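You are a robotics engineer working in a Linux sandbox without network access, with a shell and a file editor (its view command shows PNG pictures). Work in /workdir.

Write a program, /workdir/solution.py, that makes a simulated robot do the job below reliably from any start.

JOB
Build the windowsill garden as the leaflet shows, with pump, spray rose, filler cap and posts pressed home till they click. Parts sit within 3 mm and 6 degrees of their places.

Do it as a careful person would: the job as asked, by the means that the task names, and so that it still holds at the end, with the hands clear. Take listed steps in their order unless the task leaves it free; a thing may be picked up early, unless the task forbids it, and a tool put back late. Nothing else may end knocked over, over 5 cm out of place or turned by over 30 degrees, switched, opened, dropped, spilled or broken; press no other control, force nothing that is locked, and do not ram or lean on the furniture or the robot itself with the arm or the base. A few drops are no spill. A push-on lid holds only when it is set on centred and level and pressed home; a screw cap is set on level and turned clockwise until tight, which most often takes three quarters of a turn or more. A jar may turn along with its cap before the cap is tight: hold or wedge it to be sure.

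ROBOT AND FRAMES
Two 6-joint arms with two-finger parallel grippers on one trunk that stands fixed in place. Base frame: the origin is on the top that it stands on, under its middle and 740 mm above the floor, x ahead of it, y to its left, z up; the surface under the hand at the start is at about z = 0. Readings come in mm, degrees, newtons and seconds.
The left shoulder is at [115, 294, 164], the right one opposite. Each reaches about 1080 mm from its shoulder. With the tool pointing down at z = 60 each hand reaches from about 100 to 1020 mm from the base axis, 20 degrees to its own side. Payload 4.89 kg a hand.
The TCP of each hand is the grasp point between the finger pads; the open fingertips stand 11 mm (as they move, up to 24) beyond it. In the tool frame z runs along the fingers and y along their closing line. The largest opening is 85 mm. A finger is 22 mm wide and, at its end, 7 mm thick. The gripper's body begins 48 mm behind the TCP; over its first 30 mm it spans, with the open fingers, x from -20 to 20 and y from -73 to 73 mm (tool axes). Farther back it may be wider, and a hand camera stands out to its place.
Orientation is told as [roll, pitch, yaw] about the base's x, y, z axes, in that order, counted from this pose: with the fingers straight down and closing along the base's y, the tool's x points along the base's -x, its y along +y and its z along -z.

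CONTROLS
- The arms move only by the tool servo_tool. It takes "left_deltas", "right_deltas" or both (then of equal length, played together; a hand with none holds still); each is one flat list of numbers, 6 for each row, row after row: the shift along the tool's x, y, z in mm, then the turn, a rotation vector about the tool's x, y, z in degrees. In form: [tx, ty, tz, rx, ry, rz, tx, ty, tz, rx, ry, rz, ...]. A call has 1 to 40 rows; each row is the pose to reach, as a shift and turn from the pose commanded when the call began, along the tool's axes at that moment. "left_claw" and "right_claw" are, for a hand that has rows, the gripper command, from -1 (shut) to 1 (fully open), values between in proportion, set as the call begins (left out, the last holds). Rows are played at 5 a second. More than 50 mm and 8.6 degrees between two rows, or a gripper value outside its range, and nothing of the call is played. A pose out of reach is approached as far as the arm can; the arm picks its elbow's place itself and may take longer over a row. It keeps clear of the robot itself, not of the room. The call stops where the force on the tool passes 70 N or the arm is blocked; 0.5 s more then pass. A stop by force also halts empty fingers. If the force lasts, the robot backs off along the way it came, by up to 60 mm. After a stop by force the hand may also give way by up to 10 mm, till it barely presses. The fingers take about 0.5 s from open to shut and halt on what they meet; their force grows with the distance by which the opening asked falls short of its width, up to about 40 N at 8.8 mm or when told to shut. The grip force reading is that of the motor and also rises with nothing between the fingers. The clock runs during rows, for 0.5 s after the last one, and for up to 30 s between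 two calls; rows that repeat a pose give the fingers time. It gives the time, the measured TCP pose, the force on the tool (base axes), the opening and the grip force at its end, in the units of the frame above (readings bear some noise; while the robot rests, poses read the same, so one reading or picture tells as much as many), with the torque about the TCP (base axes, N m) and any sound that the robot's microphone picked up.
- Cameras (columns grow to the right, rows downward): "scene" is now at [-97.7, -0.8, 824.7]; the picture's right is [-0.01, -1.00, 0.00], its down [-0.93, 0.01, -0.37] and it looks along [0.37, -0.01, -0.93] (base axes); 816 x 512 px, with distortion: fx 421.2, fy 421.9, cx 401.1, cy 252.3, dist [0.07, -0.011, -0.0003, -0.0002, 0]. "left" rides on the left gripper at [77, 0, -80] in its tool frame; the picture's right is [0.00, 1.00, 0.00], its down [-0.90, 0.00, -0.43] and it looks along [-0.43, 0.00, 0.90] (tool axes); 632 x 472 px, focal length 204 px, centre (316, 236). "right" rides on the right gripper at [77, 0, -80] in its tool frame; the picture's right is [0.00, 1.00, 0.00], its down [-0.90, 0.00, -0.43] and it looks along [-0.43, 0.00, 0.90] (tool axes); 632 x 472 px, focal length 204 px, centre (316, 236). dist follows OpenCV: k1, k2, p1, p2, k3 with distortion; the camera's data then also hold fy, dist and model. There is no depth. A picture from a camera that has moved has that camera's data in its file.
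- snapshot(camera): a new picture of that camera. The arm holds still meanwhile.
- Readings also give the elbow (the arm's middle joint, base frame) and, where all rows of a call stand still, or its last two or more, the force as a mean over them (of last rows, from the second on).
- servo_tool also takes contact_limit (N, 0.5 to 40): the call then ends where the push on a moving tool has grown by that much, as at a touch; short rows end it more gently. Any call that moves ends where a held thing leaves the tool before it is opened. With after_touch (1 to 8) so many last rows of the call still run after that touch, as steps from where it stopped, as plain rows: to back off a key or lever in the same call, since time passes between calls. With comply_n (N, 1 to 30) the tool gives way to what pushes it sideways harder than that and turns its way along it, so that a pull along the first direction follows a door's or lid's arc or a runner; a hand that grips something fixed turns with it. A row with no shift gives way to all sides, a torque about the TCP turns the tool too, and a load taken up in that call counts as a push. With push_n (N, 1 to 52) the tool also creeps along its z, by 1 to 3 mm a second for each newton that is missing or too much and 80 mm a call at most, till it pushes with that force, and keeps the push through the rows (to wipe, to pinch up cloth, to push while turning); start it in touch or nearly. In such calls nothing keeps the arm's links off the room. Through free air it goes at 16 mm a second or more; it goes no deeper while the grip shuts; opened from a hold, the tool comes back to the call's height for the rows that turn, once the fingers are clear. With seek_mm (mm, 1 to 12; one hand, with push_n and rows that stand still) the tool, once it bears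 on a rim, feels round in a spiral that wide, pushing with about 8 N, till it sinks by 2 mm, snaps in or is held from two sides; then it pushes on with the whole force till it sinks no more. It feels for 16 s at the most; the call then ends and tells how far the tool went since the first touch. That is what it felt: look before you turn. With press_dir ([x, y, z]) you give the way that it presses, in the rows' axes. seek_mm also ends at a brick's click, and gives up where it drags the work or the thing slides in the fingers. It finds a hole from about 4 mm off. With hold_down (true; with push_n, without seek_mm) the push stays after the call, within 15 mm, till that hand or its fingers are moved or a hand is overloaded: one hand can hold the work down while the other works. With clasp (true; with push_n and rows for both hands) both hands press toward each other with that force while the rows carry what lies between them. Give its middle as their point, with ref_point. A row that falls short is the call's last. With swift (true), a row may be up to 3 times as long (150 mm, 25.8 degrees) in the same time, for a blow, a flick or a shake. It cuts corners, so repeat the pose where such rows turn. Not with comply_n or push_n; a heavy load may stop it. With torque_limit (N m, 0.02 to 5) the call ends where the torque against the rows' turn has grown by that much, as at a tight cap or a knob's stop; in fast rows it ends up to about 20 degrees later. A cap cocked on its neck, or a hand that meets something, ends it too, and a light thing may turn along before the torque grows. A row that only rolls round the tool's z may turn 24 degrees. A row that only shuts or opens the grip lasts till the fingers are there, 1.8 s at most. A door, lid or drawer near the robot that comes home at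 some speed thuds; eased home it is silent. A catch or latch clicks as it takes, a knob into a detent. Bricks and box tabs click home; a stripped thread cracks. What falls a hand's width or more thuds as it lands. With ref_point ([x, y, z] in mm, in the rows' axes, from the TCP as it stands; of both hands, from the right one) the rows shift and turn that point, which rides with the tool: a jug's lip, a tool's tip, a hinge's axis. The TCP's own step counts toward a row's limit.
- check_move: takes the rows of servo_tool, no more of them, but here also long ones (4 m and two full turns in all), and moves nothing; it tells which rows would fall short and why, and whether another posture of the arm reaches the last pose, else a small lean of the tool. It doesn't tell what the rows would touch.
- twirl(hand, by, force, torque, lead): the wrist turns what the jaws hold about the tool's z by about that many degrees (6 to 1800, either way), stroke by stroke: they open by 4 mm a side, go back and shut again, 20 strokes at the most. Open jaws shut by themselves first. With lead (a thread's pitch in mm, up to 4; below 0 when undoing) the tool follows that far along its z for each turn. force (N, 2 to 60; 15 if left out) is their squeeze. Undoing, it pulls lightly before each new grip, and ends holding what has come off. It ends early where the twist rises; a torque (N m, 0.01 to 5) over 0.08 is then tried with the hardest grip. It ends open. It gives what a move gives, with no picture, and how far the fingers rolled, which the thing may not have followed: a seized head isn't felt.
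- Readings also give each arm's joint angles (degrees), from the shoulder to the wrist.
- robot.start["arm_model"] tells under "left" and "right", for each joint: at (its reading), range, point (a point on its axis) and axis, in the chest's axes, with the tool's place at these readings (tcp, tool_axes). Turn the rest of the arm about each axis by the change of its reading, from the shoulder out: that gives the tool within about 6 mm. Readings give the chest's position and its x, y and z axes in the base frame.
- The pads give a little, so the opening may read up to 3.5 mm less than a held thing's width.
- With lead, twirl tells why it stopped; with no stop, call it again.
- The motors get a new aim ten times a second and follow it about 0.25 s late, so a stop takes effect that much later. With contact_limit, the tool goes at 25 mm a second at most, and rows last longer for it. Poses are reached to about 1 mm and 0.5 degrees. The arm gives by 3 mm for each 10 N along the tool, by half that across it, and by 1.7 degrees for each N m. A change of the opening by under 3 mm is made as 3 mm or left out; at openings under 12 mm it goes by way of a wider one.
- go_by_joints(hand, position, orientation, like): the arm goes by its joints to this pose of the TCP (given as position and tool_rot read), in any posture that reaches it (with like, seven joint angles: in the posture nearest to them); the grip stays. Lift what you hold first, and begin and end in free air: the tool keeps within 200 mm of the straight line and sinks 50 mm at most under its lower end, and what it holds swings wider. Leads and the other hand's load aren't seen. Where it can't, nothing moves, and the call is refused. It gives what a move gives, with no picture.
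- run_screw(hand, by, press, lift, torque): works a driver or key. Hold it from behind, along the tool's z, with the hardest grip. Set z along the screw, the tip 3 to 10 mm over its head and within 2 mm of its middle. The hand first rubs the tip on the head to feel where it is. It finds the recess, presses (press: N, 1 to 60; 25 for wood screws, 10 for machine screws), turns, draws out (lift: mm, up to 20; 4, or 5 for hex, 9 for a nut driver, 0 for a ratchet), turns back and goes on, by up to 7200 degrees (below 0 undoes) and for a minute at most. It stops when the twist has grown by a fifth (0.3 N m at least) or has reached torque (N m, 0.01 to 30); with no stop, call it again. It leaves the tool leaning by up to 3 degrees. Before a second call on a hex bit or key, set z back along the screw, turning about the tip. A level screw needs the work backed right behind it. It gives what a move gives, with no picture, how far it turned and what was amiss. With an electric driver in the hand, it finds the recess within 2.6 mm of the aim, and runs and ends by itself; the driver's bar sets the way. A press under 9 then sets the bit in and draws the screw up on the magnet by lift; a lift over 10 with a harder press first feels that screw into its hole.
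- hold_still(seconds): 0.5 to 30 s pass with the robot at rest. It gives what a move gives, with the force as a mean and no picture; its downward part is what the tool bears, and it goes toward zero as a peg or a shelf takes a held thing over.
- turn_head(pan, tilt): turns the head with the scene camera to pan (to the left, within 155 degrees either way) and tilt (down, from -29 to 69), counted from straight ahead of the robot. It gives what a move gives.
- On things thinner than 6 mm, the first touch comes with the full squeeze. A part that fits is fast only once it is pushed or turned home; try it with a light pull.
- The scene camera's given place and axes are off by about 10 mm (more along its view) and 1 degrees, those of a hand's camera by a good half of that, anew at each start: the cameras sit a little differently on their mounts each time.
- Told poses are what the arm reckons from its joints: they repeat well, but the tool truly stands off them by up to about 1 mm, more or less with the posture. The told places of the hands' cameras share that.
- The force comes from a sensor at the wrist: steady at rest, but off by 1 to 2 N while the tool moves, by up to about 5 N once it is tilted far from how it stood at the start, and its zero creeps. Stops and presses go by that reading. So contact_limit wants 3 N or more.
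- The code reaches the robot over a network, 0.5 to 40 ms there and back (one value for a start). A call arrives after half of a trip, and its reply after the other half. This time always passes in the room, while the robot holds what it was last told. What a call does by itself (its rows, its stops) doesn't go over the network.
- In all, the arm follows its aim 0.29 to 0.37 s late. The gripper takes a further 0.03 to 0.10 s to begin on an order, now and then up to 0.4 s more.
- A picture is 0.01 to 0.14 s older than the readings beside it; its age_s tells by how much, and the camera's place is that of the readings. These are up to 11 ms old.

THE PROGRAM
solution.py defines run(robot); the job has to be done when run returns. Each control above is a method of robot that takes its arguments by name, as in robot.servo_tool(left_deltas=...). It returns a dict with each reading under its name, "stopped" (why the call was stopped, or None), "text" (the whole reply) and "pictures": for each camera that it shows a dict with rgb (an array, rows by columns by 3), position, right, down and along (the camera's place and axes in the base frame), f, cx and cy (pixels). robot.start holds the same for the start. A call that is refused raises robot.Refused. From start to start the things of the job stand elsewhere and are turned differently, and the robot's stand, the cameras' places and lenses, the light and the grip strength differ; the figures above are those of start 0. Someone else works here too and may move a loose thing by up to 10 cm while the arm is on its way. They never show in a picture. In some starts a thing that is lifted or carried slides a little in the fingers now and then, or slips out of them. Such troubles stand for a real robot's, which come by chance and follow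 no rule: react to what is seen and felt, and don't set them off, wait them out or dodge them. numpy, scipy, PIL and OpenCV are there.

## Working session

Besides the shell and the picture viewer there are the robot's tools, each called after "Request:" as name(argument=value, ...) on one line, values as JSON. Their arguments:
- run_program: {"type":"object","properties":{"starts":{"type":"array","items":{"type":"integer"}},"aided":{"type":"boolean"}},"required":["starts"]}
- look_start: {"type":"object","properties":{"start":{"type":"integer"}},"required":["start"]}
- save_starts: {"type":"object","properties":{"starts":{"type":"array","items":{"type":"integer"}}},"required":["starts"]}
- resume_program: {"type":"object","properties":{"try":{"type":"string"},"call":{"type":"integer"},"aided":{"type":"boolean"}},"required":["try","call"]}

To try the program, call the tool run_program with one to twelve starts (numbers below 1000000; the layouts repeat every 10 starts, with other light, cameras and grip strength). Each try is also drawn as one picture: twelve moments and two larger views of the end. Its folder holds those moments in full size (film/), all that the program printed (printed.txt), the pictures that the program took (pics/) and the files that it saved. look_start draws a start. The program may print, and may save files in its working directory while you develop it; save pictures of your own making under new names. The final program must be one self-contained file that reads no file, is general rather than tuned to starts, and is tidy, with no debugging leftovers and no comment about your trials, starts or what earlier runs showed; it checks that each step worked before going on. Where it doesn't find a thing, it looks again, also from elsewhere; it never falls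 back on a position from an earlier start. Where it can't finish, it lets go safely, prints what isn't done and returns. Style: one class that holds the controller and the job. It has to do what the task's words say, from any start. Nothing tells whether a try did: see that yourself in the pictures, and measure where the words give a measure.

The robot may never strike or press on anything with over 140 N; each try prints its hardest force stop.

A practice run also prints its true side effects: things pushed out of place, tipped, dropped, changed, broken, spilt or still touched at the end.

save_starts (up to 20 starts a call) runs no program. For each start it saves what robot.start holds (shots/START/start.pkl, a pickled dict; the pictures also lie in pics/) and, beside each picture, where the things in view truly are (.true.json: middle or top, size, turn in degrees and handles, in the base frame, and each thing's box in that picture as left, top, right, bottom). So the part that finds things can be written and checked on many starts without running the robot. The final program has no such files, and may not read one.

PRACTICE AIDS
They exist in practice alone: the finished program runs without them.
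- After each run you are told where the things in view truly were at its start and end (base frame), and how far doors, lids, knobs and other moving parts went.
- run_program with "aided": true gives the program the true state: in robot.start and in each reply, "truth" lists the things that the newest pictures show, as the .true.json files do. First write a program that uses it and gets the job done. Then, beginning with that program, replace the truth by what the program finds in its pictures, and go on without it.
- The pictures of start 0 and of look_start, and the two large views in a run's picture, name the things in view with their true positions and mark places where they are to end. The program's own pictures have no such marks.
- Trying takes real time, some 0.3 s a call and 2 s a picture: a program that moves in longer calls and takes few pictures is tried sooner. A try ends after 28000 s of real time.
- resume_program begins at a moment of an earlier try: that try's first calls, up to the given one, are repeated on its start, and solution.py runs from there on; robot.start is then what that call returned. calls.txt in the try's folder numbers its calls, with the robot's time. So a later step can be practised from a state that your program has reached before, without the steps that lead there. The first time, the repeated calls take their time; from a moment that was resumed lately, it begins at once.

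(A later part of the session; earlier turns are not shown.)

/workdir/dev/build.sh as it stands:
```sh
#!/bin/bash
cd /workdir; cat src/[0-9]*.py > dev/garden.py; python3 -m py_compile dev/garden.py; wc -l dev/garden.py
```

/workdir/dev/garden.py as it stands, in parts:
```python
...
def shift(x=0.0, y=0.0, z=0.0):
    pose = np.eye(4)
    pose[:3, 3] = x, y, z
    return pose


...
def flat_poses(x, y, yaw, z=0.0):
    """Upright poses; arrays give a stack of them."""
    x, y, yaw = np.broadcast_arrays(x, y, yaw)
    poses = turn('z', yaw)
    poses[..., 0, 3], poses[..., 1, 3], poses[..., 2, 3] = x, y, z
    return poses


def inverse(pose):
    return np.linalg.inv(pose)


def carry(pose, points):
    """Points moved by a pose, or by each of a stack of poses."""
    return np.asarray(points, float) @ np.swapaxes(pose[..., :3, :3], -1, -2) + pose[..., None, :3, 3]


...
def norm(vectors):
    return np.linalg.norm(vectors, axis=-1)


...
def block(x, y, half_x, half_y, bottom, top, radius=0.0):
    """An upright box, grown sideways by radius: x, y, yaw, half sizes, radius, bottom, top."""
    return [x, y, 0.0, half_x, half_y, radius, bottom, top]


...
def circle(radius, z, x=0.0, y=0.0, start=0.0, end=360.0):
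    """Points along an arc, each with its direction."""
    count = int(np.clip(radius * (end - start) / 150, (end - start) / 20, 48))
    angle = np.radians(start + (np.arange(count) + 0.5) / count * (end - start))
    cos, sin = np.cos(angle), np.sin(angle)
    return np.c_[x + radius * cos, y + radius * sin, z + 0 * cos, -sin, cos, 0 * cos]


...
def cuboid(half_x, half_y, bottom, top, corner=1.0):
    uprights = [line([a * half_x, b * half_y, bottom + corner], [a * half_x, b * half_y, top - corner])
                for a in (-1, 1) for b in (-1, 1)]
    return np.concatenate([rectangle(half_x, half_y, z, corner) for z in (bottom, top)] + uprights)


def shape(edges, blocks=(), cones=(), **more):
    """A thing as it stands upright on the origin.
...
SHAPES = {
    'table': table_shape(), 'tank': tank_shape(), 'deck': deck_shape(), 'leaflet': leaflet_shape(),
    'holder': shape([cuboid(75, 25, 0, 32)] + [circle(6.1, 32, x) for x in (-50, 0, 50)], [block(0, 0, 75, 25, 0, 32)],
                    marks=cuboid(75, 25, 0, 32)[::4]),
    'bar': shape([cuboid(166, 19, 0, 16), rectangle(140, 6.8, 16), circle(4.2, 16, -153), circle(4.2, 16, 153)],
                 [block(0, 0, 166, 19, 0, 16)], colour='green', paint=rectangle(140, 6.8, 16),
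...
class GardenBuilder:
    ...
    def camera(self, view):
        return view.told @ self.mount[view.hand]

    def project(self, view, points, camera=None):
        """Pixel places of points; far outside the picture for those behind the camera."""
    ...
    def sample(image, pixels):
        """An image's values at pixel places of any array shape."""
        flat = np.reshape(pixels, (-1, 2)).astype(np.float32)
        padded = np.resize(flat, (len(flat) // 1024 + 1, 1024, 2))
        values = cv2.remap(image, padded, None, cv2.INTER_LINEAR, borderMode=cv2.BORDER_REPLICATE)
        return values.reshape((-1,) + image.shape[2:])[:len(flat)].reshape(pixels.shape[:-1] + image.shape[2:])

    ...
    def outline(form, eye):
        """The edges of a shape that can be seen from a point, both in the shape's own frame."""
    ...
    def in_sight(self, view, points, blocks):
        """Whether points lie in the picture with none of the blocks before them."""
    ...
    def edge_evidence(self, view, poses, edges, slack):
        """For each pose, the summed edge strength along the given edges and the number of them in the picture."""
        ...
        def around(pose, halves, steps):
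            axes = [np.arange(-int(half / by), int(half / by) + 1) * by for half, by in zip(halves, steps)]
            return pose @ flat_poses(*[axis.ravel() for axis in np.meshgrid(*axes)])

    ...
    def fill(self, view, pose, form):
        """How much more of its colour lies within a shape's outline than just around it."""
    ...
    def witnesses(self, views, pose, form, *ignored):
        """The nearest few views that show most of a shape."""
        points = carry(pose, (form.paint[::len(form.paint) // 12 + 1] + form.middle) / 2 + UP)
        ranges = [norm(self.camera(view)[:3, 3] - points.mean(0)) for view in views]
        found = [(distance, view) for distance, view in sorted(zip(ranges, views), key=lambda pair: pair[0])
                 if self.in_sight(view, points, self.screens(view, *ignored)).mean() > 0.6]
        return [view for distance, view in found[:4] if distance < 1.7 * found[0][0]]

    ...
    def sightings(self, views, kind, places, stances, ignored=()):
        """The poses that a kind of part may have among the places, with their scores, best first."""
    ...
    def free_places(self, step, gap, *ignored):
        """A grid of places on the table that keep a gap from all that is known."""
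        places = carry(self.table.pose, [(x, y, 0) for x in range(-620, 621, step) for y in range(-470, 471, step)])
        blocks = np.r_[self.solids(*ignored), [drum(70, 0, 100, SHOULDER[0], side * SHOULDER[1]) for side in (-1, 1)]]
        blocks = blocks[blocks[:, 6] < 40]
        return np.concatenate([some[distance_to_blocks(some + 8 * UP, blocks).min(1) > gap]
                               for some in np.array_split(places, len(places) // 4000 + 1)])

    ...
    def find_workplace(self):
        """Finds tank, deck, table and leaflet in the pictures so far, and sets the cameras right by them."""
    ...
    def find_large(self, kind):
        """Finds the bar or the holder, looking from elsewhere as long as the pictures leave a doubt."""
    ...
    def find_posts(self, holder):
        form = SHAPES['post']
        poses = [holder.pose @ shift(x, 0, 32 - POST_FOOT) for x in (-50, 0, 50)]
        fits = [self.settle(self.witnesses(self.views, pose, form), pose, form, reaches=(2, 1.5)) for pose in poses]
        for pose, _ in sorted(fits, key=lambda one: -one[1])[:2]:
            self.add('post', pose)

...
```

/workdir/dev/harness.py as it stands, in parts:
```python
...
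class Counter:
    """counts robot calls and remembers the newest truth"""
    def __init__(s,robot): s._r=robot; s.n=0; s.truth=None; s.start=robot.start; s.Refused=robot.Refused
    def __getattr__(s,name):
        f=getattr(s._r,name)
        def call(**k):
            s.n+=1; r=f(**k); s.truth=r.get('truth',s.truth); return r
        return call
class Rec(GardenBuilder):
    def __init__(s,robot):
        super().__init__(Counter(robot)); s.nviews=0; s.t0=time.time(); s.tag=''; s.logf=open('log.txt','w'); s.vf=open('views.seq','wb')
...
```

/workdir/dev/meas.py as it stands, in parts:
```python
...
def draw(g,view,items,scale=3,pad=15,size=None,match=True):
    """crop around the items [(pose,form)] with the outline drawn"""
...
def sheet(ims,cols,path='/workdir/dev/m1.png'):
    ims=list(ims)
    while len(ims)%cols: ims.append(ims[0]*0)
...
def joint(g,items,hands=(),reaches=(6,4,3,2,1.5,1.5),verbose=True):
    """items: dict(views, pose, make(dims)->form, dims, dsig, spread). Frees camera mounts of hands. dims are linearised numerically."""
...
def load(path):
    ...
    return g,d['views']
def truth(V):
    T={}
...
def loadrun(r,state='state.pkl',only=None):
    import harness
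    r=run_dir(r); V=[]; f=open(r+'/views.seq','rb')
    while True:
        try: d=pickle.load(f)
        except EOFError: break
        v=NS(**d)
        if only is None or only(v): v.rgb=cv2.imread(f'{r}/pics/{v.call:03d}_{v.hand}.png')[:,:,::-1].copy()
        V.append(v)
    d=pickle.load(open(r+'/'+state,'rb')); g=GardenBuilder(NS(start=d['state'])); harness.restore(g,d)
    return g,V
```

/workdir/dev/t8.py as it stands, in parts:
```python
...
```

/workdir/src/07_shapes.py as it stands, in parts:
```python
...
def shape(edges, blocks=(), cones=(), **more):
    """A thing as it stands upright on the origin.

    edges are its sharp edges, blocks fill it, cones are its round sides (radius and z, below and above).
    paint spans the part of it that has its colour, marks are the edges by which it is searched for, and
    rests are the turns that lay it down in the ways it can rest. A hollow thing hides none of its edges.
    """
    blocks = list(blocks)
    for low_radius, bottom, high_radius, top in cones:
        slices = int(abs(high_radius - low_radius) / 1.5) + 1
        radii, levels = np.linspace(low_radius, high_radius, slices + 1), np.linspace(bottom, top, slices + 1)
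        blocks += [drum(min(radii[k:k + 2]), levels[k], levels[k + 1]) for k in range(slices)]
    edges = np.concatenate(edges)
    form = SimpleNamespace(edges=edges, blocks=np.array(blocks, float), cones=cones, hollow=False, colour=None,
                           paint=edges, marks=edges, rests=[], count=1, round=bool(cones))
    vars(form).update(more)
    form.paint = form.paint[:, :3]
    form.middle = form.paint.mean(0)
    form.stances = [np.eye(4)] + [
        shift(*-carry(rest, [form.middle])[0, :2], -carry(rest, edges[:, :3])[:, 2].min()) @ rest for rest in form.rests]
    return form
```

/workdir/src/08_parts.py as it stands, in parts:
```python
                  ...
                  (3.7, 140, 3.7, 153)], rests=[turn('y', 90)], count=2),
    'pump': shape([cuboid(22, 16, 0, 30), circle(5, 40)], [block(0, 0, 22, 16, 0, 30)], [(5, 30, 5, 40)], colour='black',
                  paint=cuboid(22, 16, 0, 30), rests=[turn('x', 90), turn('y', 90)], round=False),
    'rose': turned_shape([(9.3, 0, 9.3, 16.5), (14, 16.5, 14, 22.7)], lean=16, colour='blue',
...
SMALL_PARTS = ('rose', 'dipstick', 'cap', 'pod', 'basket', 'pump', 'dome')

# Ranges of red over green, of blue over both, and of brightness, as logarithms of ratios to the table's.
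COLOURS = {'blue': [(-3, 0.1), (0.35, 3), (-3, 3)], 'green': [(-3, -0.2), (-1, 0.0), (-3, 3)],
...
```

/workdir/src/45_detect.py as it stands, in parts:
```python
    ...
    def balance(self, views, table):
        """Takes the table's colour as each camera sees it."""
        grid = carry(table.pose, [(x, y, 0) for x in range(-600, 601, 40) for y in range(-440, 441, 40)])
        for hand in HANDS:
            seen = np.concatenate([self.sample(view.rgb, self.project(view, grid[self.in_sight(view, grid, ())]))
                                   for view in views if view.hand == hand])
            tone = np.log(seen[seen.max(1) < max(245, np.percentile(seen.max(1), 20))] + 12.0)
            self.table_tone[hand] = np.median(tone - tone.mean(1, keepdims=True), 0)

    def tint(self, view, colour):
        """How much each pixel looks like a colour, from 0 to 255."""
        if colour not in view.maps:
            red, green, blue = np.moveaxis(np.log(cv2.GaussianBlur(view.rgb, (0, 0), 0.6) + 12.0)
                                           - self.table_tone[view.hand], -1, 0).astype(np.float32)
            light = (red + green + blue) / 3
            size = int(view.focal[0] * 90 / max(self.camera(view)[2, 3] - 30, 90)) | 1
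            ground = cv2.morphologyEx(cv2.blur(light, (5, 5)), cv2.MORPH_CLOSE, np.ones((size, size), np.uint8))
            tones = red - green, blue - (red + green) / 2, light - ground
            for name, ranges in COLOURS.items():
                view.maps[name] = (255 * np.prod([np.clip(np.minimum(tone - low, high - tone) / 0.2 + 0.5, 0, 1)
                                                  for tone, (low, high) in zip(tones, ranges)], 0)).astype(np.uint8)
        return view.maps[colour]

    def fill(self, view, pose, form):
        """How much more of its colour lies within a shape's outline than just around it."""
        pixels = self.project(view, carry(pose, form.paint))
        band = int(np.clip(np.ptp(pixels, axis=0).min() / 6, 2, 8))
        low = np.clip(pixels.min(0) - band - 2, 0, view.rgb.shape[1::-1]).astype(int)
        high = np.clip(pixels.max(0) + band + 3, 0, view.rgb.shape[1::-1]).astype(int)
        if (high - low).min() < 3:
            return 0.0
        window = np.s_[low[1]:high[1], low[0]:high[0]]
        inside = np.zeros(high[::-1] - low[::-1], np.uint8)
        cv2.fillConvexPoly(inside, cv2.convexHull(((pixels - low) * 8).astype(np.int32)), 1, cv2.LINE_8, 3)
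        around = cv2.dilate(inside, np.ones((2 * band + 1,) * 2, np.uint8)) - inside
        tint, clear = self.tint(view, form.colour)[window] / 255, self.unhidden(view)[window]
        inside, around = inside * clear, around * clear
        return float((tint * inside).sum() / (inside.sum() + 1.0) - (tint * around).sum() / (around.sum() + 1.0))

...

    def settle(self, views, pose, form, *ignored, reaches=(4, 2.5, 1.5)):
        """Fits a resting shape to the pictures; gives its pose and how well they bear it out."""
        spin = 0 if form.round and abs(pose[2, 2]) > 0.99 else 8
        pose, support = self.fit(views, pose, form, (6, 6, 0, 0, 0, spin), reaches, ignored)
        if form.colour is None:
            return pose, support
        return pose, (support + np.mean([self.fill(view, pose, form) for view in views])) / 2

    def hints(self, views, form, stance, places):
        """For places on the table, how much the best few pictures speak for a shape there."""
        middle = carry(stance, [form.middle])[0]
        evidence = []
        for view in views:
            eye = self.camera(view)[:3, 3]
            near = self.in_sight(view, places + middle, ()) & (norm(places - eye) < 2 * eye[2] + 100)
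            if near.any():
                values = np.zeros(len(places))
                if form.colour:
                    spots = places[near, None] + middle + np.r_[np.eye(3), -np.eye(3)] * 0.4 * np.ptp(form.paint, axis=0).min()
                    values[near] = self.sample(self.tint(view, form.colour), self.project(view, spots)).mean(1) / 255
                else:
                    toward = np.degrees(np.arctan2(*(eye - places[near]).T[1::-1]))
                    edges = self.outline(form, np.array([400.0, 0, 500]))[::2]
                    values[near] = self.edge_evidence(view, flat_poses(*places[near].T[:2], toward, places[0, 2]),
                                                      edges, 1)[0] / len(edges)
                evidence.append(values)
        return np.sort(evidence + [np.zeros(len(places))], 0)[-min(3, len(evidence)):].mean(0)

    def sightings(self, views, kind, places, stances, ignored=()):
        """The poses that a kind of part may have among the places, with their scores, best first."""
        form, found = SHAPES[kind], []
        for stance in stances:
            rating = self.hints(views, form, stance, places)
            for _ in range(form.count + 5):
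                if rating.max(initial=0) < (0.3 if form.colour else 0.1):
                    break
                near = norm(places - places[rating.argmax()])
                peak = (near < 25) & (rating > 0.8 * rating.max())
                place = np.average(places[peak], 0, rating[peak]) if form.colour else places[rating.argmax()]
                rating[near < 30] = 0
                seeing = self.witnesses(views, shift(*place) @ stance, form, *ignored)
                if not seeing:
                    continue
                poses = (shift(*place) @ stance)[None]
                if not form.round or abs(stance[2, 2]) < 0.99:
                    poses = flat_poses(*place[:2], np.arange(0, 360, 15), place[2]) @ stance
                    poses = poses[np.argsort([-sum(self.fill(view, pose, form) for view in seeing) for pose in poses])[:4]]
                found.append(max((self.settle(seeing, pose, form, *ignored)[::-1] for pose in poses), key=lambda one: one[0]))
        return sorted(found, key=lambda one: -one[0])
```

```bash
cd /workdir/dev && python3 - <<'E'
p='meas.py'; s=open(p).read()
s=s.replace("V=[]; f=open(r+'/views.seq','rb')","V=[]; f=open(r+'/views.seq','rb'); P=sorted([p for p in glob.glob(r+'/pics/*.png') if '/000_' not in p],key=lambda p:int(p.split('/')[-1].split('_')[0]))")
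s=s.replace("cv2.imread(f'{r}/pics/{v.call:03d}_{v.hand}.png')","cv2.imread(P[len(V)])")
open(p,'w').write(s)
p='harness.py'; s=open(p).read()
s=s.replace("s.Refused=robot.Refused\n","s.Refused=robot.Refused; s.f=open('replies.txt','w')\n")
s=s.replace("s.truth=r.get('truth',s.truth); return r","s.truth=r.get('truth',s.truth)\n            if name!='snapshot': print('#',s.n,name,{a:(b if not a.endswith('deltas') else (len(b)//6,b[-6:])) for a,b in k.items()},'\\n',r.get('text'),file=s.f,flush=True)\n            return r")
open(p,'w').write(s)
E
export OMP_NUM_THREADS=1; python3 t8.py 009_start1 009_start6 | sed 's/np.float64//g; s/array//g'
```

```text
009_start1 {'left': ([ 1.11, -3.87,  8.82,  0.27, -0.13, -0.17]), 'right': ([-0.86, -2.23,  4.86, -0.21, -0.3 ,  0.36])}
   tank [ 524. -113.   36.] ;   deck [ 471. -466.   12.] ('deck', (-0.2), (0.1));   table [530. -54.   0.] ;   leaflet [ 883. -404.  133.] ;   holder [ 224. -176.   19.] ;   post [ 224. -176.  118.] ;   post [ 175. -172.  118.] ;   bar [ 133. -241.   16.] ('bar', (0.4), (-0.0));   rose [ 717. -210.   15.] ;   dome [263. -73.  22.] ('dome', (0.1), (-0.6));   dipstick [154. -44.  62.] ('dipstick', (-0.3), (-0.3));   dome [ 289. -388.   22.] ('dome', (0.2), (-0.0));   basket [773.  80.  30.] ('basket', (1.2), (0.3));   dome [550.  -1.  22.] ('dome', (-0.2), (0.6));   pod [1016.   17.   30.] ('pod', (1.1), (0.1));   basket [931. -64.  30.] ('basket', (3.1), (0.8));   basket [755. -69.  30.] ('basket', (1.5), (0.7));   dome [406.  54.  22.] ('dome', (0.7), (-0.0));   basket [ 852. -141.   30.] ('basket', (1.3), (-0.7));   cap [832. -69.   9.] ;   pod [1010. -112.   30.] ('pod', (-0.0), (-0.7));
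8 r 67 [ 484. -242.  255.]; 9 r 72 [442. -55. 207.]; 10 r 75 [630. -89. 207.]; 11 r 85 [ 552. -380.  130.]; 12 r 89 [ 418. -510.  219.]; 13 l 98 [ 321. -183.  127.]; 14 l 102 [ 529. -116.  249.]; 15 l 105 [552.  10. 127.]; 16 l 110 [ 580. -207.  249.]; 17 l 116 [ 334. -416.  167.]; 18 l 136 [806.  81. 170.]; 19 r 150 [ 866. -198.  229.]; 20 r 163 [ 878. -359.  180.]; 21 r 170 [1008. -113.  254.]; 22 r 179 [ 805. -116.  112.]; 23 r 192 [290. 306. 329.]; 24 l 206 [821. 411. 255.]; 25 r 220 [  68. -238.  331.]; 26 r 228 [ 39.  -2. 257.]; 27 l 239 [552. 530. 253.]; 28 r 252 [-237. -200.  258.]; 29 l 265 [689. 206. 325.]; 30 l 273 [326. 512. 254.]; 31 l 286 [1024.  215.  341.]; 32 l 296 [-80. 291. 253.]; 33 l 302 [200. 124. 138.]; 
pod [((0.21), ([1124., -244.])), ((0.16), ([1120., -282.])), ((0.15), ([1150.,   -8.])), ((0.14), ([1116., -309.])), ((0.14), ([1114., -336.])), ((0.13), ([1144.,  -44.])), ((0.13), ([1142.,  -85.])), ((0.11), ([1127., -127.])), ((0.09), ([1049., -121.]))]
pump [((0.44), ([ 795., -240.])), ((0.41), ([ 787., -202.])), ((0.23), ([ 418., -276.])), ((0.22), ([-65., -45.])), ((0.2), ([ 614., -294.])), ((0.18), ([-19., -71.]))]
009_start6 {'left': ([ 3.07,  7.28, -0.18, -0.45, -0.14, -0.22]), 'right': ([-3.67,  5.21, 17.16, -0.2 ,  0.12,  0.04])}
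   tank [208. 148.  36.] ;   deck [363. -97.  12.] ('deck', (-0.6), (-0.5));   table [173. 191.   0.] ;   leaflet [669. 173. 133.] ;   holder [ 47. -92.  19.] ;   post [  12. -125.  118.] ;   post [ 48. -91. 118.] ;   bar [-177. -189.   16.] ('bar', (-1.3), (0.4));   pod [654. 361.  30.] ('pod', (-0.2), (-0.1));   pod [518. 464.  30.] ('pod', (0.7), (0.5));   pod [494. 378.  30.] ('pod', (0.2), (0.3));   dome [ 155. -158.   22.] ('dome', (-0.6), (0.2));   dipstick [118. 177.  62.] ('dipstick', (-0.3), (0.4));   pod [480. 262.  30.] ('pod', (0.5), (-0.6));   dome [-39.  94.  22.] ('dome', (-0.8), (0.1));   basket [575. 294.  30.] ('basket', (0.4), (0.1));   dome [  98. -252.   22.] ('dome', (0.2), (0.9));   basket [431. 332.  30.] ('basket', (0.8), (0.9));   cap [412. 525.   9.] ('cap', (0.4), (0.8));   rose [561. 510.  15.] ('rose', (-0.1), (-0.5));   dome [-75. -61.  22.] ('dome', (-0.3), (0.6));   basket [292. 407.  30.] ('basket', (0.4), (1.2));
8 r 69 [226.  43. 248.]; 9 r 75 [377. 141. 204.]; 10 r 78 [397. -25. 134.]; 11 r 81 [222. -92. 132.]; 12 r 84 [ 356. -152.  212.]; 13 l 93 [181. 219. 218.]; 14 l 96 [106.  95. 216.]; 15 l 100 [265. 153. 262.]; 16 l 104 [355. 267. 140.]; 17 l 115 [ 325. -296.  104.]; 18 l 140 [532. 568. 238.]; 19 l 148 [325. 445. 123.]; 20 l 154 [274. 300. 252.]; 21 l 162 [-317.   88.  339.]; 22 l 183 [320. 824. 338.]; 23 l 189 [-40. 658. 265.]; 24 r 209 [ -74. -157.  321.]; 25 l 224 [197. 565. 337.]; 26 r 240 [ 183. -572.  328.]; 27 l 258 [-260.  361.  337.]; 28 r 279 [ -98. -587.  144.]; 29 l 297 [190. 998. 149.]; 30 l 316 [-555.  -79.  267.]; 31 l 335 [627. 267. 338.]; 32 l 352 [-472.  330.  151.]; 33 r 369 [ 101. -306.  334.]; 
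basket [((0.35), ([224., 264.])), ((0.21), ([341., 229.])), ((0.2), ([-57.,  13.])), ((0.18), ([306.,  23.])), ((0.15), ([243., -33.])), ((0.13), ([284.,  -8.])), ((0.12), ([90., 43.])), ((0.11), ([-38.,  49.])), ((0.09), ([-50., -26.]))]
pump [((0.25), ([223., 358.])), ((0.24), ([218., 319.])), ((0.19), ([352., 241.])), ((0.18), ([268., 235.])), ((0.15), ([412., 102.])), ((0.1), ([311., 236.]))]
```

```bash
cd /workdir/dev && cat > t9.py <<'E'
from meas import *
ims=[]
for r,k,P in (('009_start1','pump',(787,-225)),('009_start6','pump',(202,347)),('009_start6','basket',(221,259))):
    g,V=loadrun(r); f=SHAPES[k]; st=f.stances[k=='pump']
    places=g.free_places(5,6); places=places[norm(places[:,:2]-P)<40]
    sc,p=g.sightings(V,k,places,[st])[0]; W=g.witnesses(V,p,f); print(k,sc,[(v.index,round(g.fill(v,p,f),2)) for v in W])
    row=[draw(g,v,[(p,f)],size=(300,300),pad=12) for v in W]; ims+=row+[row[0]*0]*(4-len(row))
sheet(ims,4)
E
python3 t9.py
```

```text
pump 0.43788939762244683 [(20, 0.44), (19, 0.6), (21, 0.5), (18, 0.45)]
pump 0.24899126777314684 [(19, 0.05), (20, 0.31)]
basket 0.352415228178345 [(16, 0.3), (19, 0.03), (20, 0.41), (9, 0.16)]
```

View /workdir/dev/m1.png

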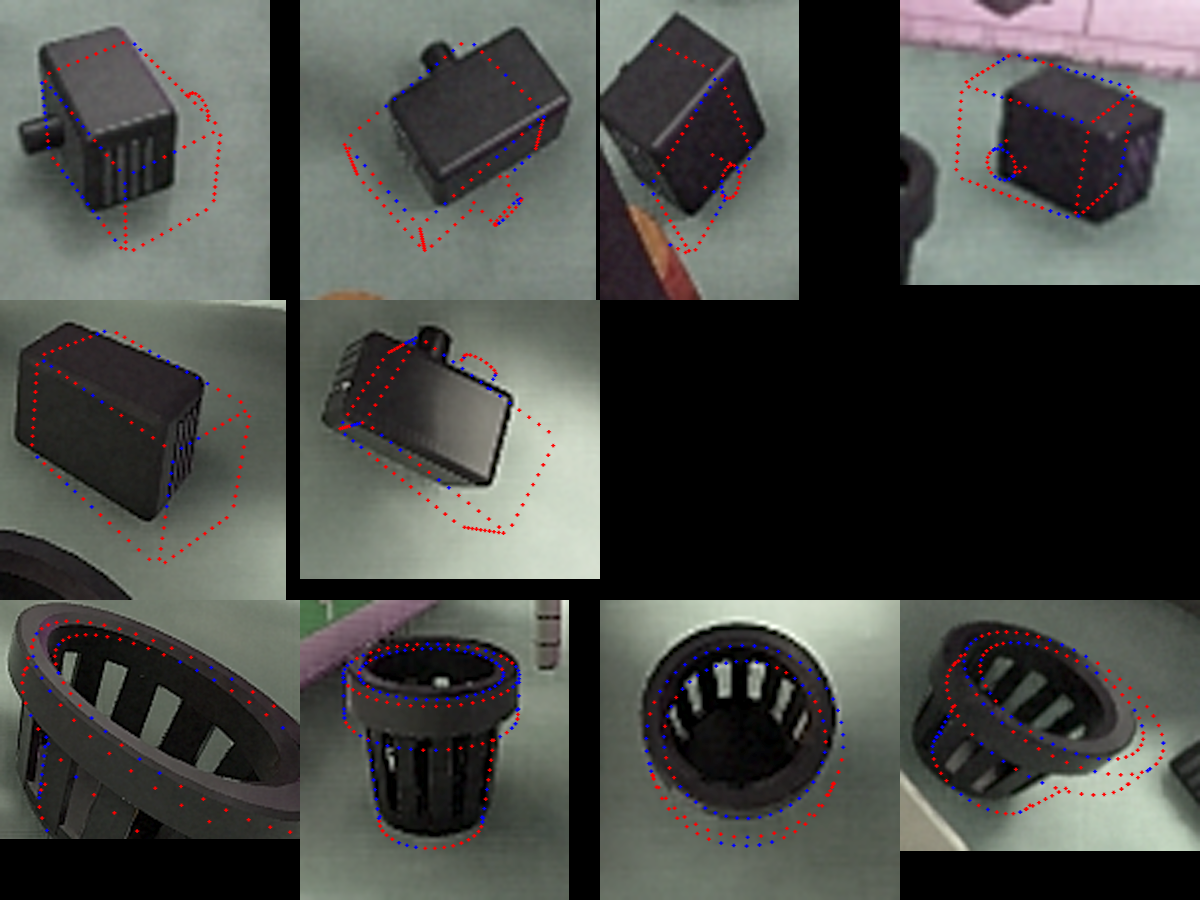

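```bash
cd /workdir && python3 - <<'E'
p='/workdir/src/45_detect.py'; s=open(p).read()
a=s.index("    def hints(")
s=s[:a]+'''    def hints(self, views, form, stance, places):
        """For places on the table, how much the pictures speak for a shape there."""
        middle, sizes = carry(stance, [form.middle])[0], np.ptp(form.paint, axis=0)
        compass = circle(1.0, 0)[::2, :2]
        total, weights = np.zeros(len(places)), np.full(len(places), 0.05)
        for view in views:
            eye = self.camera(view)[:3, 3]
            ranges = norm(places + middle - eye)
            near = self.in_sight(view, places + middle, ()) & (ranges < 800)
            if not near.any():
                continue
            if form.colour:
                pixels = self.project(view, places[near] + middle)[:, None]
                inner, outer = (self.sample(self.tint(view, form.colour), pixels + compass * (
                    size * view.focal[0] / ranges[near])[:, None, None]).mean(1) / 255
                    for size in (0.3 * sizes.min(), 0.9 * sizes.max()))
                values = inner - outer
            else:
                toward = np.degrees(np.arctan2(*(eye - places[near]).T[1::-1]))
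                edges = self.outline(form, np.array([400.0, 0, 500]))[::2]
                poses = flat_poses(*places[near].T[:2], toward, places[0, 2])
                values = self.edge_evidence(view, poses, edges, 1 + (eye[2] < 350))[0] / len(edges)
            weight = np.minimum(350 / ranges[near], 1) ** 2
            total[near] += weight * values
            weights[near] += weight
        return total / weights

    def lay(self, views, form, stance, place):
        """The few poses near a place in which a resting shape best meets the pictures."""
        offsets = np.array([shift(x, y) for x in range(-15, 16, 3) for y in range(-15, 16, 3)])
        spots = form.middle + 0.7 * (form.paint[::len(form.paint) // 16 + 1] - form.middle)
        found = []
        for yaw in [0] if form.round and abs(stance[2, 2]) > 0.99 else range(0, 360, 12):
            pose = flat_poses(*place[:2], yaw, place[2]) @ stance
            poses, rating = offsets @ pose, 0
            for view in views:
                eye = carry(inverse(pose), [self.camera(view)[:3, 3]])[0]
                edges = self.outline(form, eye)[::2]
                rating = rating + self.edge_evidence(view, poses, edges, 1 + (norm(eye) < 350))[0] / len(edges)
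                if form.colour:
                    rating += self.sample(self.tint(view, form.colour), self.project(view, carry(poses, spots))).mean(1) / 800
            found.append((rating.max(), poses[rating.argmax()]))
        return [pose for _, pose in sorted(found, key=lambda one: -one[0])[:4]]

    def sightings(self, views, kind, places, stances, ignored=()):
        """The poses that a kind of part may have among the places, with their scores, best first."""
        form, found = SHAPES[kind], []
        for stance in stances:
            rating = self.hints(views, form, stance, places)
            least = max(0.4 * rating.max(initial=0), 0.1 if form.colour else 0.04)
            for _ in range(8):
                if rating.max(initial=0) < least:
                    break
                place = places[rating.argmax()]
                rating[norm(places - place) < 30] = 0
                seeing = self.witnesses(views, shift(*place) @ stance, form, *ignored)
                if seeing:
                    found.append(max((self.settle(seeing, pose, form, *ignored)[::-1]
                                      for pose in self.lay(seeing, form, stance, place)), key=lambda one: one[0]))
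        return sorted(found, key=lambda one: -one[0])
'''
s=s.replace('''            size = int(view.focal[0] * 90 / max(self.camera(view)[2, 3] - 30, 90)) | 1
''','''            size = int(view.focal[0] * 130 / max(self.camera(view)[2, 3] - 30, 100)) | 1
''')
s=s.replace("reaches=(4, 2.5, 1.5)):","reaches=(4, 3, 2, 1.5)):")
open(p,'w').write(s)
E
dev/build.sh; cd dev; cat > t9.py <<'E'
from meas import *
ims=[]
def pump(a,b,h,r,t,x): 
    return shape([cuboid(a,b,0,h,2.5),circle(r,t,x)],[block(0,0,a,b,0,h)],[(r,h,r,t)])
for r,k,P in (('009_start1','pump',(787,-225)),('009_start6','pump',(202,347))):
    g,V=loadrun(r); f=SHAPES[k]; st=f.stances[k=='pump']
    places=g.free_places(5,6); places=places[norm(places[:,:2]-P)<40]
    sc,p=g.sightings(V,k,places,[st])[0]; W=g.witnesses(V,p,f); print(k,sc,[(v.index,round(g.fill(v,p,f),2)) for v in W])
    it=dict(name='pump',views=W,pose=p,make=pump,dims=[22,16,29,4.3,40,0],dsig=np.array([1,1,2,1,1,2.]),spread=np.array([3,3,1,1e-3,1e-3,3]))
    joint(g,[it],reaches=(3,2,1.5,1.5))
    row=[draw(g,v,[(it['pose'],pump(*it['dims']))],size=(400,400),pad=6) for v in W]; ims+=row+[row[0]*0]*(4-len(row))
sheet(ims,4)
E
python3 t9.py
```

```text
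1069 dev/garden.py
pump 0.6905029905375518 [(19, 0.77), (20, 0.62), (18, 0.8), (21, 0.82)]
pump [ 799.5 -210.9   16.2] -39.53 [21.28 14.89 26.89  4.71 38.6  -0.58]
pump 0.40130041322466325 [(19, 0.05), (20, 0.51)]
pump [221.  352.2  16.1] -72.88 [21.48 14.63 27.5   3.58 39.81 -0.86]
```

View /workdir/dev/m1.png

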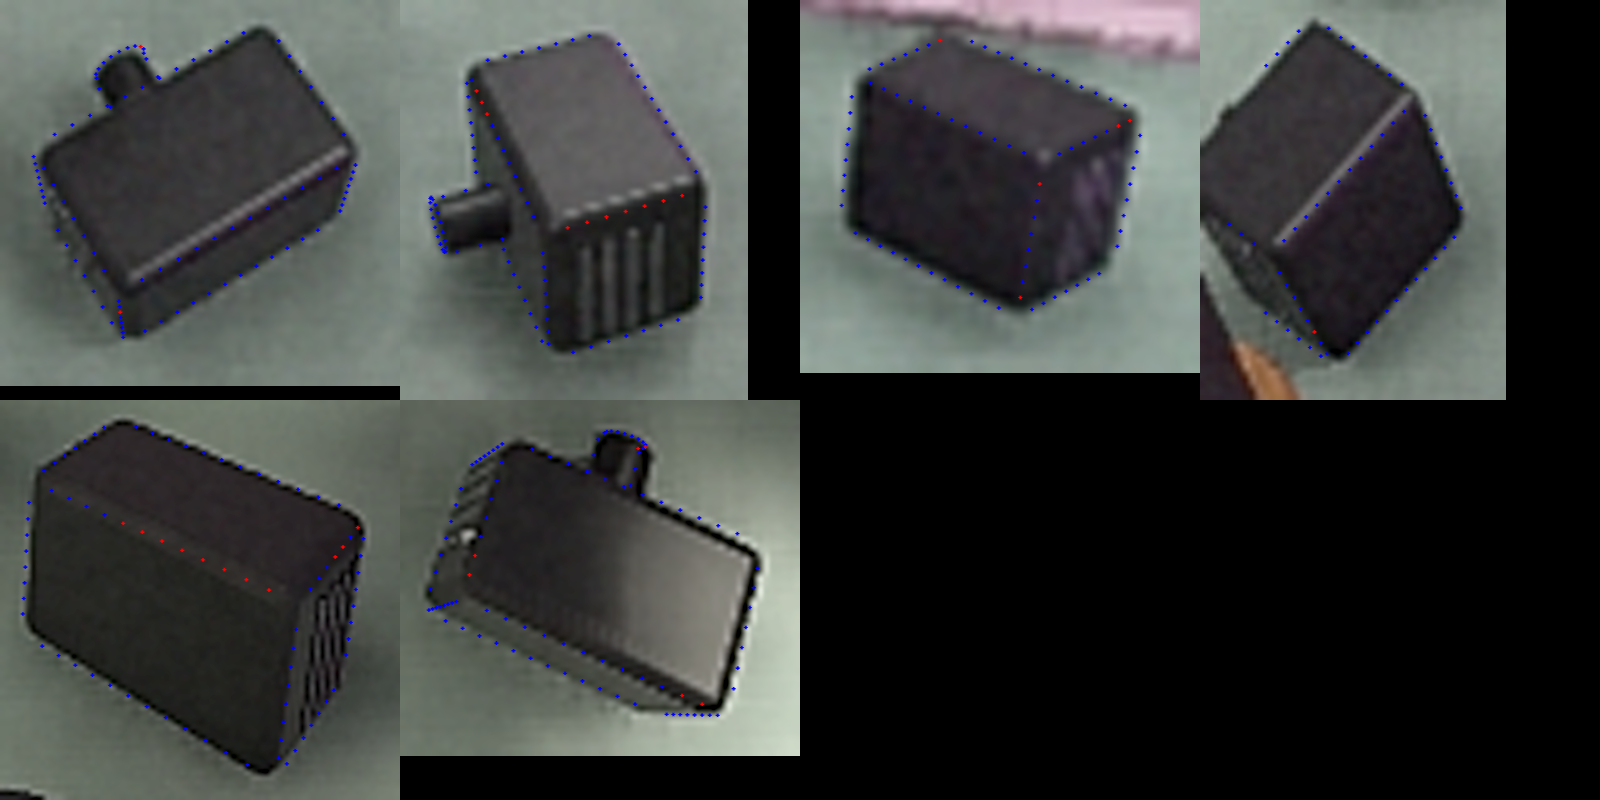

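```bash
cd /workdir && python3 - <<'E'
p='/workdir/src/45_detect.py'; s=open(p).read()
a=s.index("    def tint("); b=s.index("    def fill(")
s=s[:a]+'''    def tint(self, view, colour):
        """How much each pixel has of a colour; the step from the table to a thing of that colour is about 1."""
        if 'tones' not in view.maps:
            view.maps['tones'] = np.log(cv2.GaussianBlur(view.rgb, (0, 0), 0.6) + np.float32(12)) - self.table_tone[view.hand]
        if colour not in view.maps:
            red, green, blue = np.moveaxis(view.maps['tones'], -1, 0)
            hues = red - green, blue - (red + green) / 2
            share = np.prod([np.clip(np.minimum(hue - low, high - hue) / 0.16 + 0.5, 0, 1)
                             for hue, (low, high) in zip(hues, COLOURS[colour])], 0)
            view.maps[colour] = np.float32(share * (5.6 - green) / 0.7 if colour == 'black' else share)
        return view.maps[colour]

'''+s[b:]
s=s.replace("[window] / 255, self","[window], self").replace(".mean(1) / 255\n",".mean(1)\n").replace(".mean(1) / 800",".mean(1) / 3.5")
s=s.replace("return float((tint * inside).sum() / (inside.sum() + 1.0) - (tint * around).sum() / (around.sum() + 1.0))","return np.clip((tint * inside).sum() / (inside.sum() + 1.0) - (tint * around).sum() / (around.sum() + 1.0), 0, 0.85)")
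s=s.replace("values = inner - outer","values = np.clip(inner - outer, -0.3, 1.5)")
s=s.replace("self.table_tone[hand] = np.median(tone - tone.mean(1, keepdims=True), 0)","self.table_tone[hand] = np.float32(np.median(tone - tone.mean(1, keepdims=True), 0))")
s=s.replace('''        if 'tones' not in view.maps:
            view.maps['tones'] = np.log(cv2.GaussianBlur(view.rgb, (0, 0), 0.6) + np.float32(12)) - self.table_tone[view.hand]
        if colour not in view.maps:
            red, green, blue = np.moveaxis(view.maps['tones'], -1, 0)
''','''        if colour not in view.maps:
            tones = np.log(cv2.GaussianBlur(view.rgb, (0, 0), 0.6) + np.float32(12)) - self.table_tone[view.hand]
            red, green, blue = np.moveaxis(tones, -1, 0)
''')
s=s.replace("view.maps[colour] = np.float32(share * (5.6 - green) / 0.7 if colour == 'black' else share)\n        return view.maps[colour]","view.maps[colour] = np.uint8(50 * np.maximum(share * (5.6 - green) / 0.7 if colour == 'black' else share, 0))\n        return view.maps[colour] / np.float32(50)")
open(p,'w').write(s)
p='/workdir/src/08_parts.py'; s=open(p).read()
a=s.index("# Ranges of red"); b=s.index("MAST =")
s=s[:a]+'''# Ranges of red over green and of blue over both, as logarithms of ratios to the table's.
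COLOURS = {'blue': [(-3, 0.1), (0.3, 3)], 'green': [(-3, -0.2), (-1, 0.0)], 'red': [(0.6, 3), (-3, 0)],
           'yellow': [(-0.2, 0.36), (-3, -0.22)], 'brown': [(-0.1, 0.85), (-1.3, -0.33)],
           'black': [(-0.25, 0.6), (-0.3, 0.4)]}
'''+s[b:]
s=s.replace('''shape([cuboid(22, 16, 0, 30), circle(5, 40)], [block(0, 0, 22, 16, 0, 30)], [(5, 30, 5, 40)], colour='black',
                  paint=cuboid(22, 16, 0, 30), rests''','''shape([cuboid(21.4, 15.4, 0.5, 27.5, 2), circle(4.3, 39.6)], [block(0, 0, 21.4, 15.4, 0.5, 27.5)],
                  [(4.4, 28, 4.4, 39.6)], colour='black', paint=cuboid(22, 16, 0, 28), rests''')
open(p,'w').write(s)
p='/workdir/src/07_shapes.py'; s=open(p).read()
s=s.replace('''    form.stances = [np.eye(4)] + [
        shift(*-carry(rest, [form.middle])[0, :2], -carry(rest, edges[:, :3])[:, 2].min()) @ rest for rest in form.rests]
''','''    hull = np.r_[edges[:, :3], form.paint]
    form.stances = [np.eye(4)] + [shift(*-carry(rest, [form.middle])[0, :2], -carry(rest, hull)[:, 2].min()) @ rest
                                  for rest in form.rests]
''')
open(p,'w').write(s)
E
dev/build.sh; cd dev; cat > t8.py <<'E'
from meas import *
import time
for r in sys.argv[1:]:
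    if r.startswith('008'):
        g,V=load(f'/workdir/runs/{r}/views.pkl'); g.views=V; assert g.find_workplace(); g.look_at=lambda *a,**k:print('LOOK'); g.find_posts(g.find_large('holder')); g.find_large('bar')
    else:
        g,V=loadrun(r); g.views=V=V[:18]; g.things=[t for t in g.things if t.kind not in SMALL_PARTS]
    T=truth(V); places=g.free_places(5,6); t0=time.time(); print(r)
    for k in SMALL_PARTS:
        F=g.sightings(V,k,places,SHAPES[k].stances[k=='pump':][:1]); out=[]
        for sc,p in F[:SHAPES[k].count+2]:
            c=carry(p,[SHAPES[k].middle])[0]; d=min((norm(c[:2]-t['centre'][:2]),t['name'].split()[-1]) for t in T)
            out.append(f"{sc*100:.0f}:"+((f"{d[0]:.1f}" if d[1]==k else d[1][:3]) if d[0]<25 else 'x'))
        print(' ',k,*out,end=';')
    print(f'{time.time()-t0:.0f}s')
E
export OMP_NUM_THREADS=1; python3 t8.py 009_start1 008_start{3,0,2,4} > o1 2>&1 & python3 t8.py 009_start6 008_start{5,7,8,9} > o2 2>&1; wait; cat o1 o2
```

```text
1067 dev/garden.py
009_start1
  rose 78:x 22:x 21:x;  dipstick 77:0.4 26:x 26:x;  cap 59:x 52:x 47:x;  pod 72:1.0 67:0.9 67:0.9 59:0.7 28:x 22:x;  basket 80:1.2 80:1.2 77:2.8 76:0.8 74:1.3 74:1.3;  pump 82:6.5 82:6.5 70:bas;  dome 78:0.6 77:0.3 70:0.6 64:0.5 52:bas 51:bas;14s
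008_start3
  rose 82:x;  dipstick 74:1.1;  cap 61:x 54:x 37:pod;  pod 86:1.4 86:1.4 84:0.7 84:1.0 84:1.0 84:0.8;  basket 83:1.5 81:1.6 80:0.8 79:0.8 44:x 40:x;  pump 79:bas 77:bas 76:bas;  dome 79:1.1 74:0.5 70:1.2 68:2.3 47:bas 44:bas;10s
008_start0
  rose 85:x;  dipstick 72:1.1;  cap 86:x 86:x 56:x;  pod 84:0.8 83:1.0 83:0.6 79:0.8 41:x 27:x;  basket 83:1.1 81:1.6 80:1.5 80:0.9 80:0.9 79:1.0;  pump 86:6.3 76:bas 76:bas;  dome 75:0.9 75:0.8 73:0.2 67:1.9 43:bas 42:bas;8s
008_start2
  rose 82:3.6;  dipstick 71:2.6;  cap 70:x 57:pod 56:x;  pod 83:1.2 80:2.6 80:1.8 79:2.1 42:x 37:x;  basket 79:2.7 79:1.5 76:2.4 76:2.9 62:pum 52:x;  pump 80:6.4 74:bas 72:bas;  dome 69:2.8 65:2.8 65:4.6 46:bas 42:bas 41:bas;8s
008_start4
  rose 87:1.2;  dipstick 79:3.5;  cap 72:x 54:x 47:pod;  pod 84:3.9 84:3.3 81:3.5 80:4.2 40:x 32:x;  basket 83:3.5 80:3.3 80:4.5 80:4.5 76:2.8 68:pum;  pump 84:9.6 75:bas 75:bas;  dome 73:3.3 72:2.0 69:1.2 47:bas 45:bas 44:bas;9s
009_start6
  rose 56:x 19:x 16:x;  dipstick 75:0.6 24:x 21:x;  cap 77:x 77:x 46:pod;  pod 87:0.2 85:0.9 85:0.9 79:0.4 70:0.8 28:x;  basket 82:0.1 82:0.3 77:1.1 77:1.1 72:0.8 34:x;  pump 74:bas 73:bas 56:x;  dome 78:0.6 69:0.8 64:0.9 48:bas 46:pod 45:bas;13s
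008_start5
  rose 79:1.0;  dipstick 73:2.1 28:x 26:pod;  cap 80:0.8 47:pod 44:pod;  pod 82:1.2 81:1.1 76:0.9 76:0.9 59:cap 56:2.2;  basket 80:1.2 78:0.3 78:0.3 76:0.9 75:0.6 75:0.6;  pump 77:7.5 77:7.1 75:bas;  dome 64:1.2 63:2.6 60:1.7 59:1.8 45:bas 43:bas;9s
008_start7
  rose 84:x;  dipstick 78:1.2;  cap 84:x 60:x 37:x;  pod 83:3.7 83:2.2 83:2.6 83:2.6 82:3.8 81:3.8;  basket 85:2.7 84:1.4 83:2.3 80:2.3 80:2.6 70:pum;  pump 88:8.3 77:bas 76:bas;  dome 76:1.5 76:2.1 74:1.8 73:0.4 49:bas 48:bas;9s
008_start8
  rose 86:1.2 21:x;  dipstick 82:1.2 24:x 23:x;  cap 82:x 59:x 43:x;  pod 85:0.9 84:1.1 84:0.4 84:0.4 82:0.9 55:x;  basket 83:0.6 83:1.0 80:0.3 80:0.3 79:0.2 69:pum;  pump 83:7.3 76:bas 76:bas;  dome 80:1.5 79:1.6 78:1.5 49:bas 49:pum 45:bas;10s
008_start9
  rose 82:0.9;  dipstick 77:0.3;  cap 75:x 53:x 41:pod;  pod 80:0.3 75:2.5 75:2.5 74:2.2 73:1.4 73:1.4;  basket 80:1.8 78:1.7 77:1.6 77:0.9 77:0.4 77:0.4;  pump 83:4.9 82:5.2 75:bas;  dome 77:1.3 73:1.2 57:1.8 55:2.4 45:bas 44:bas;10s
```

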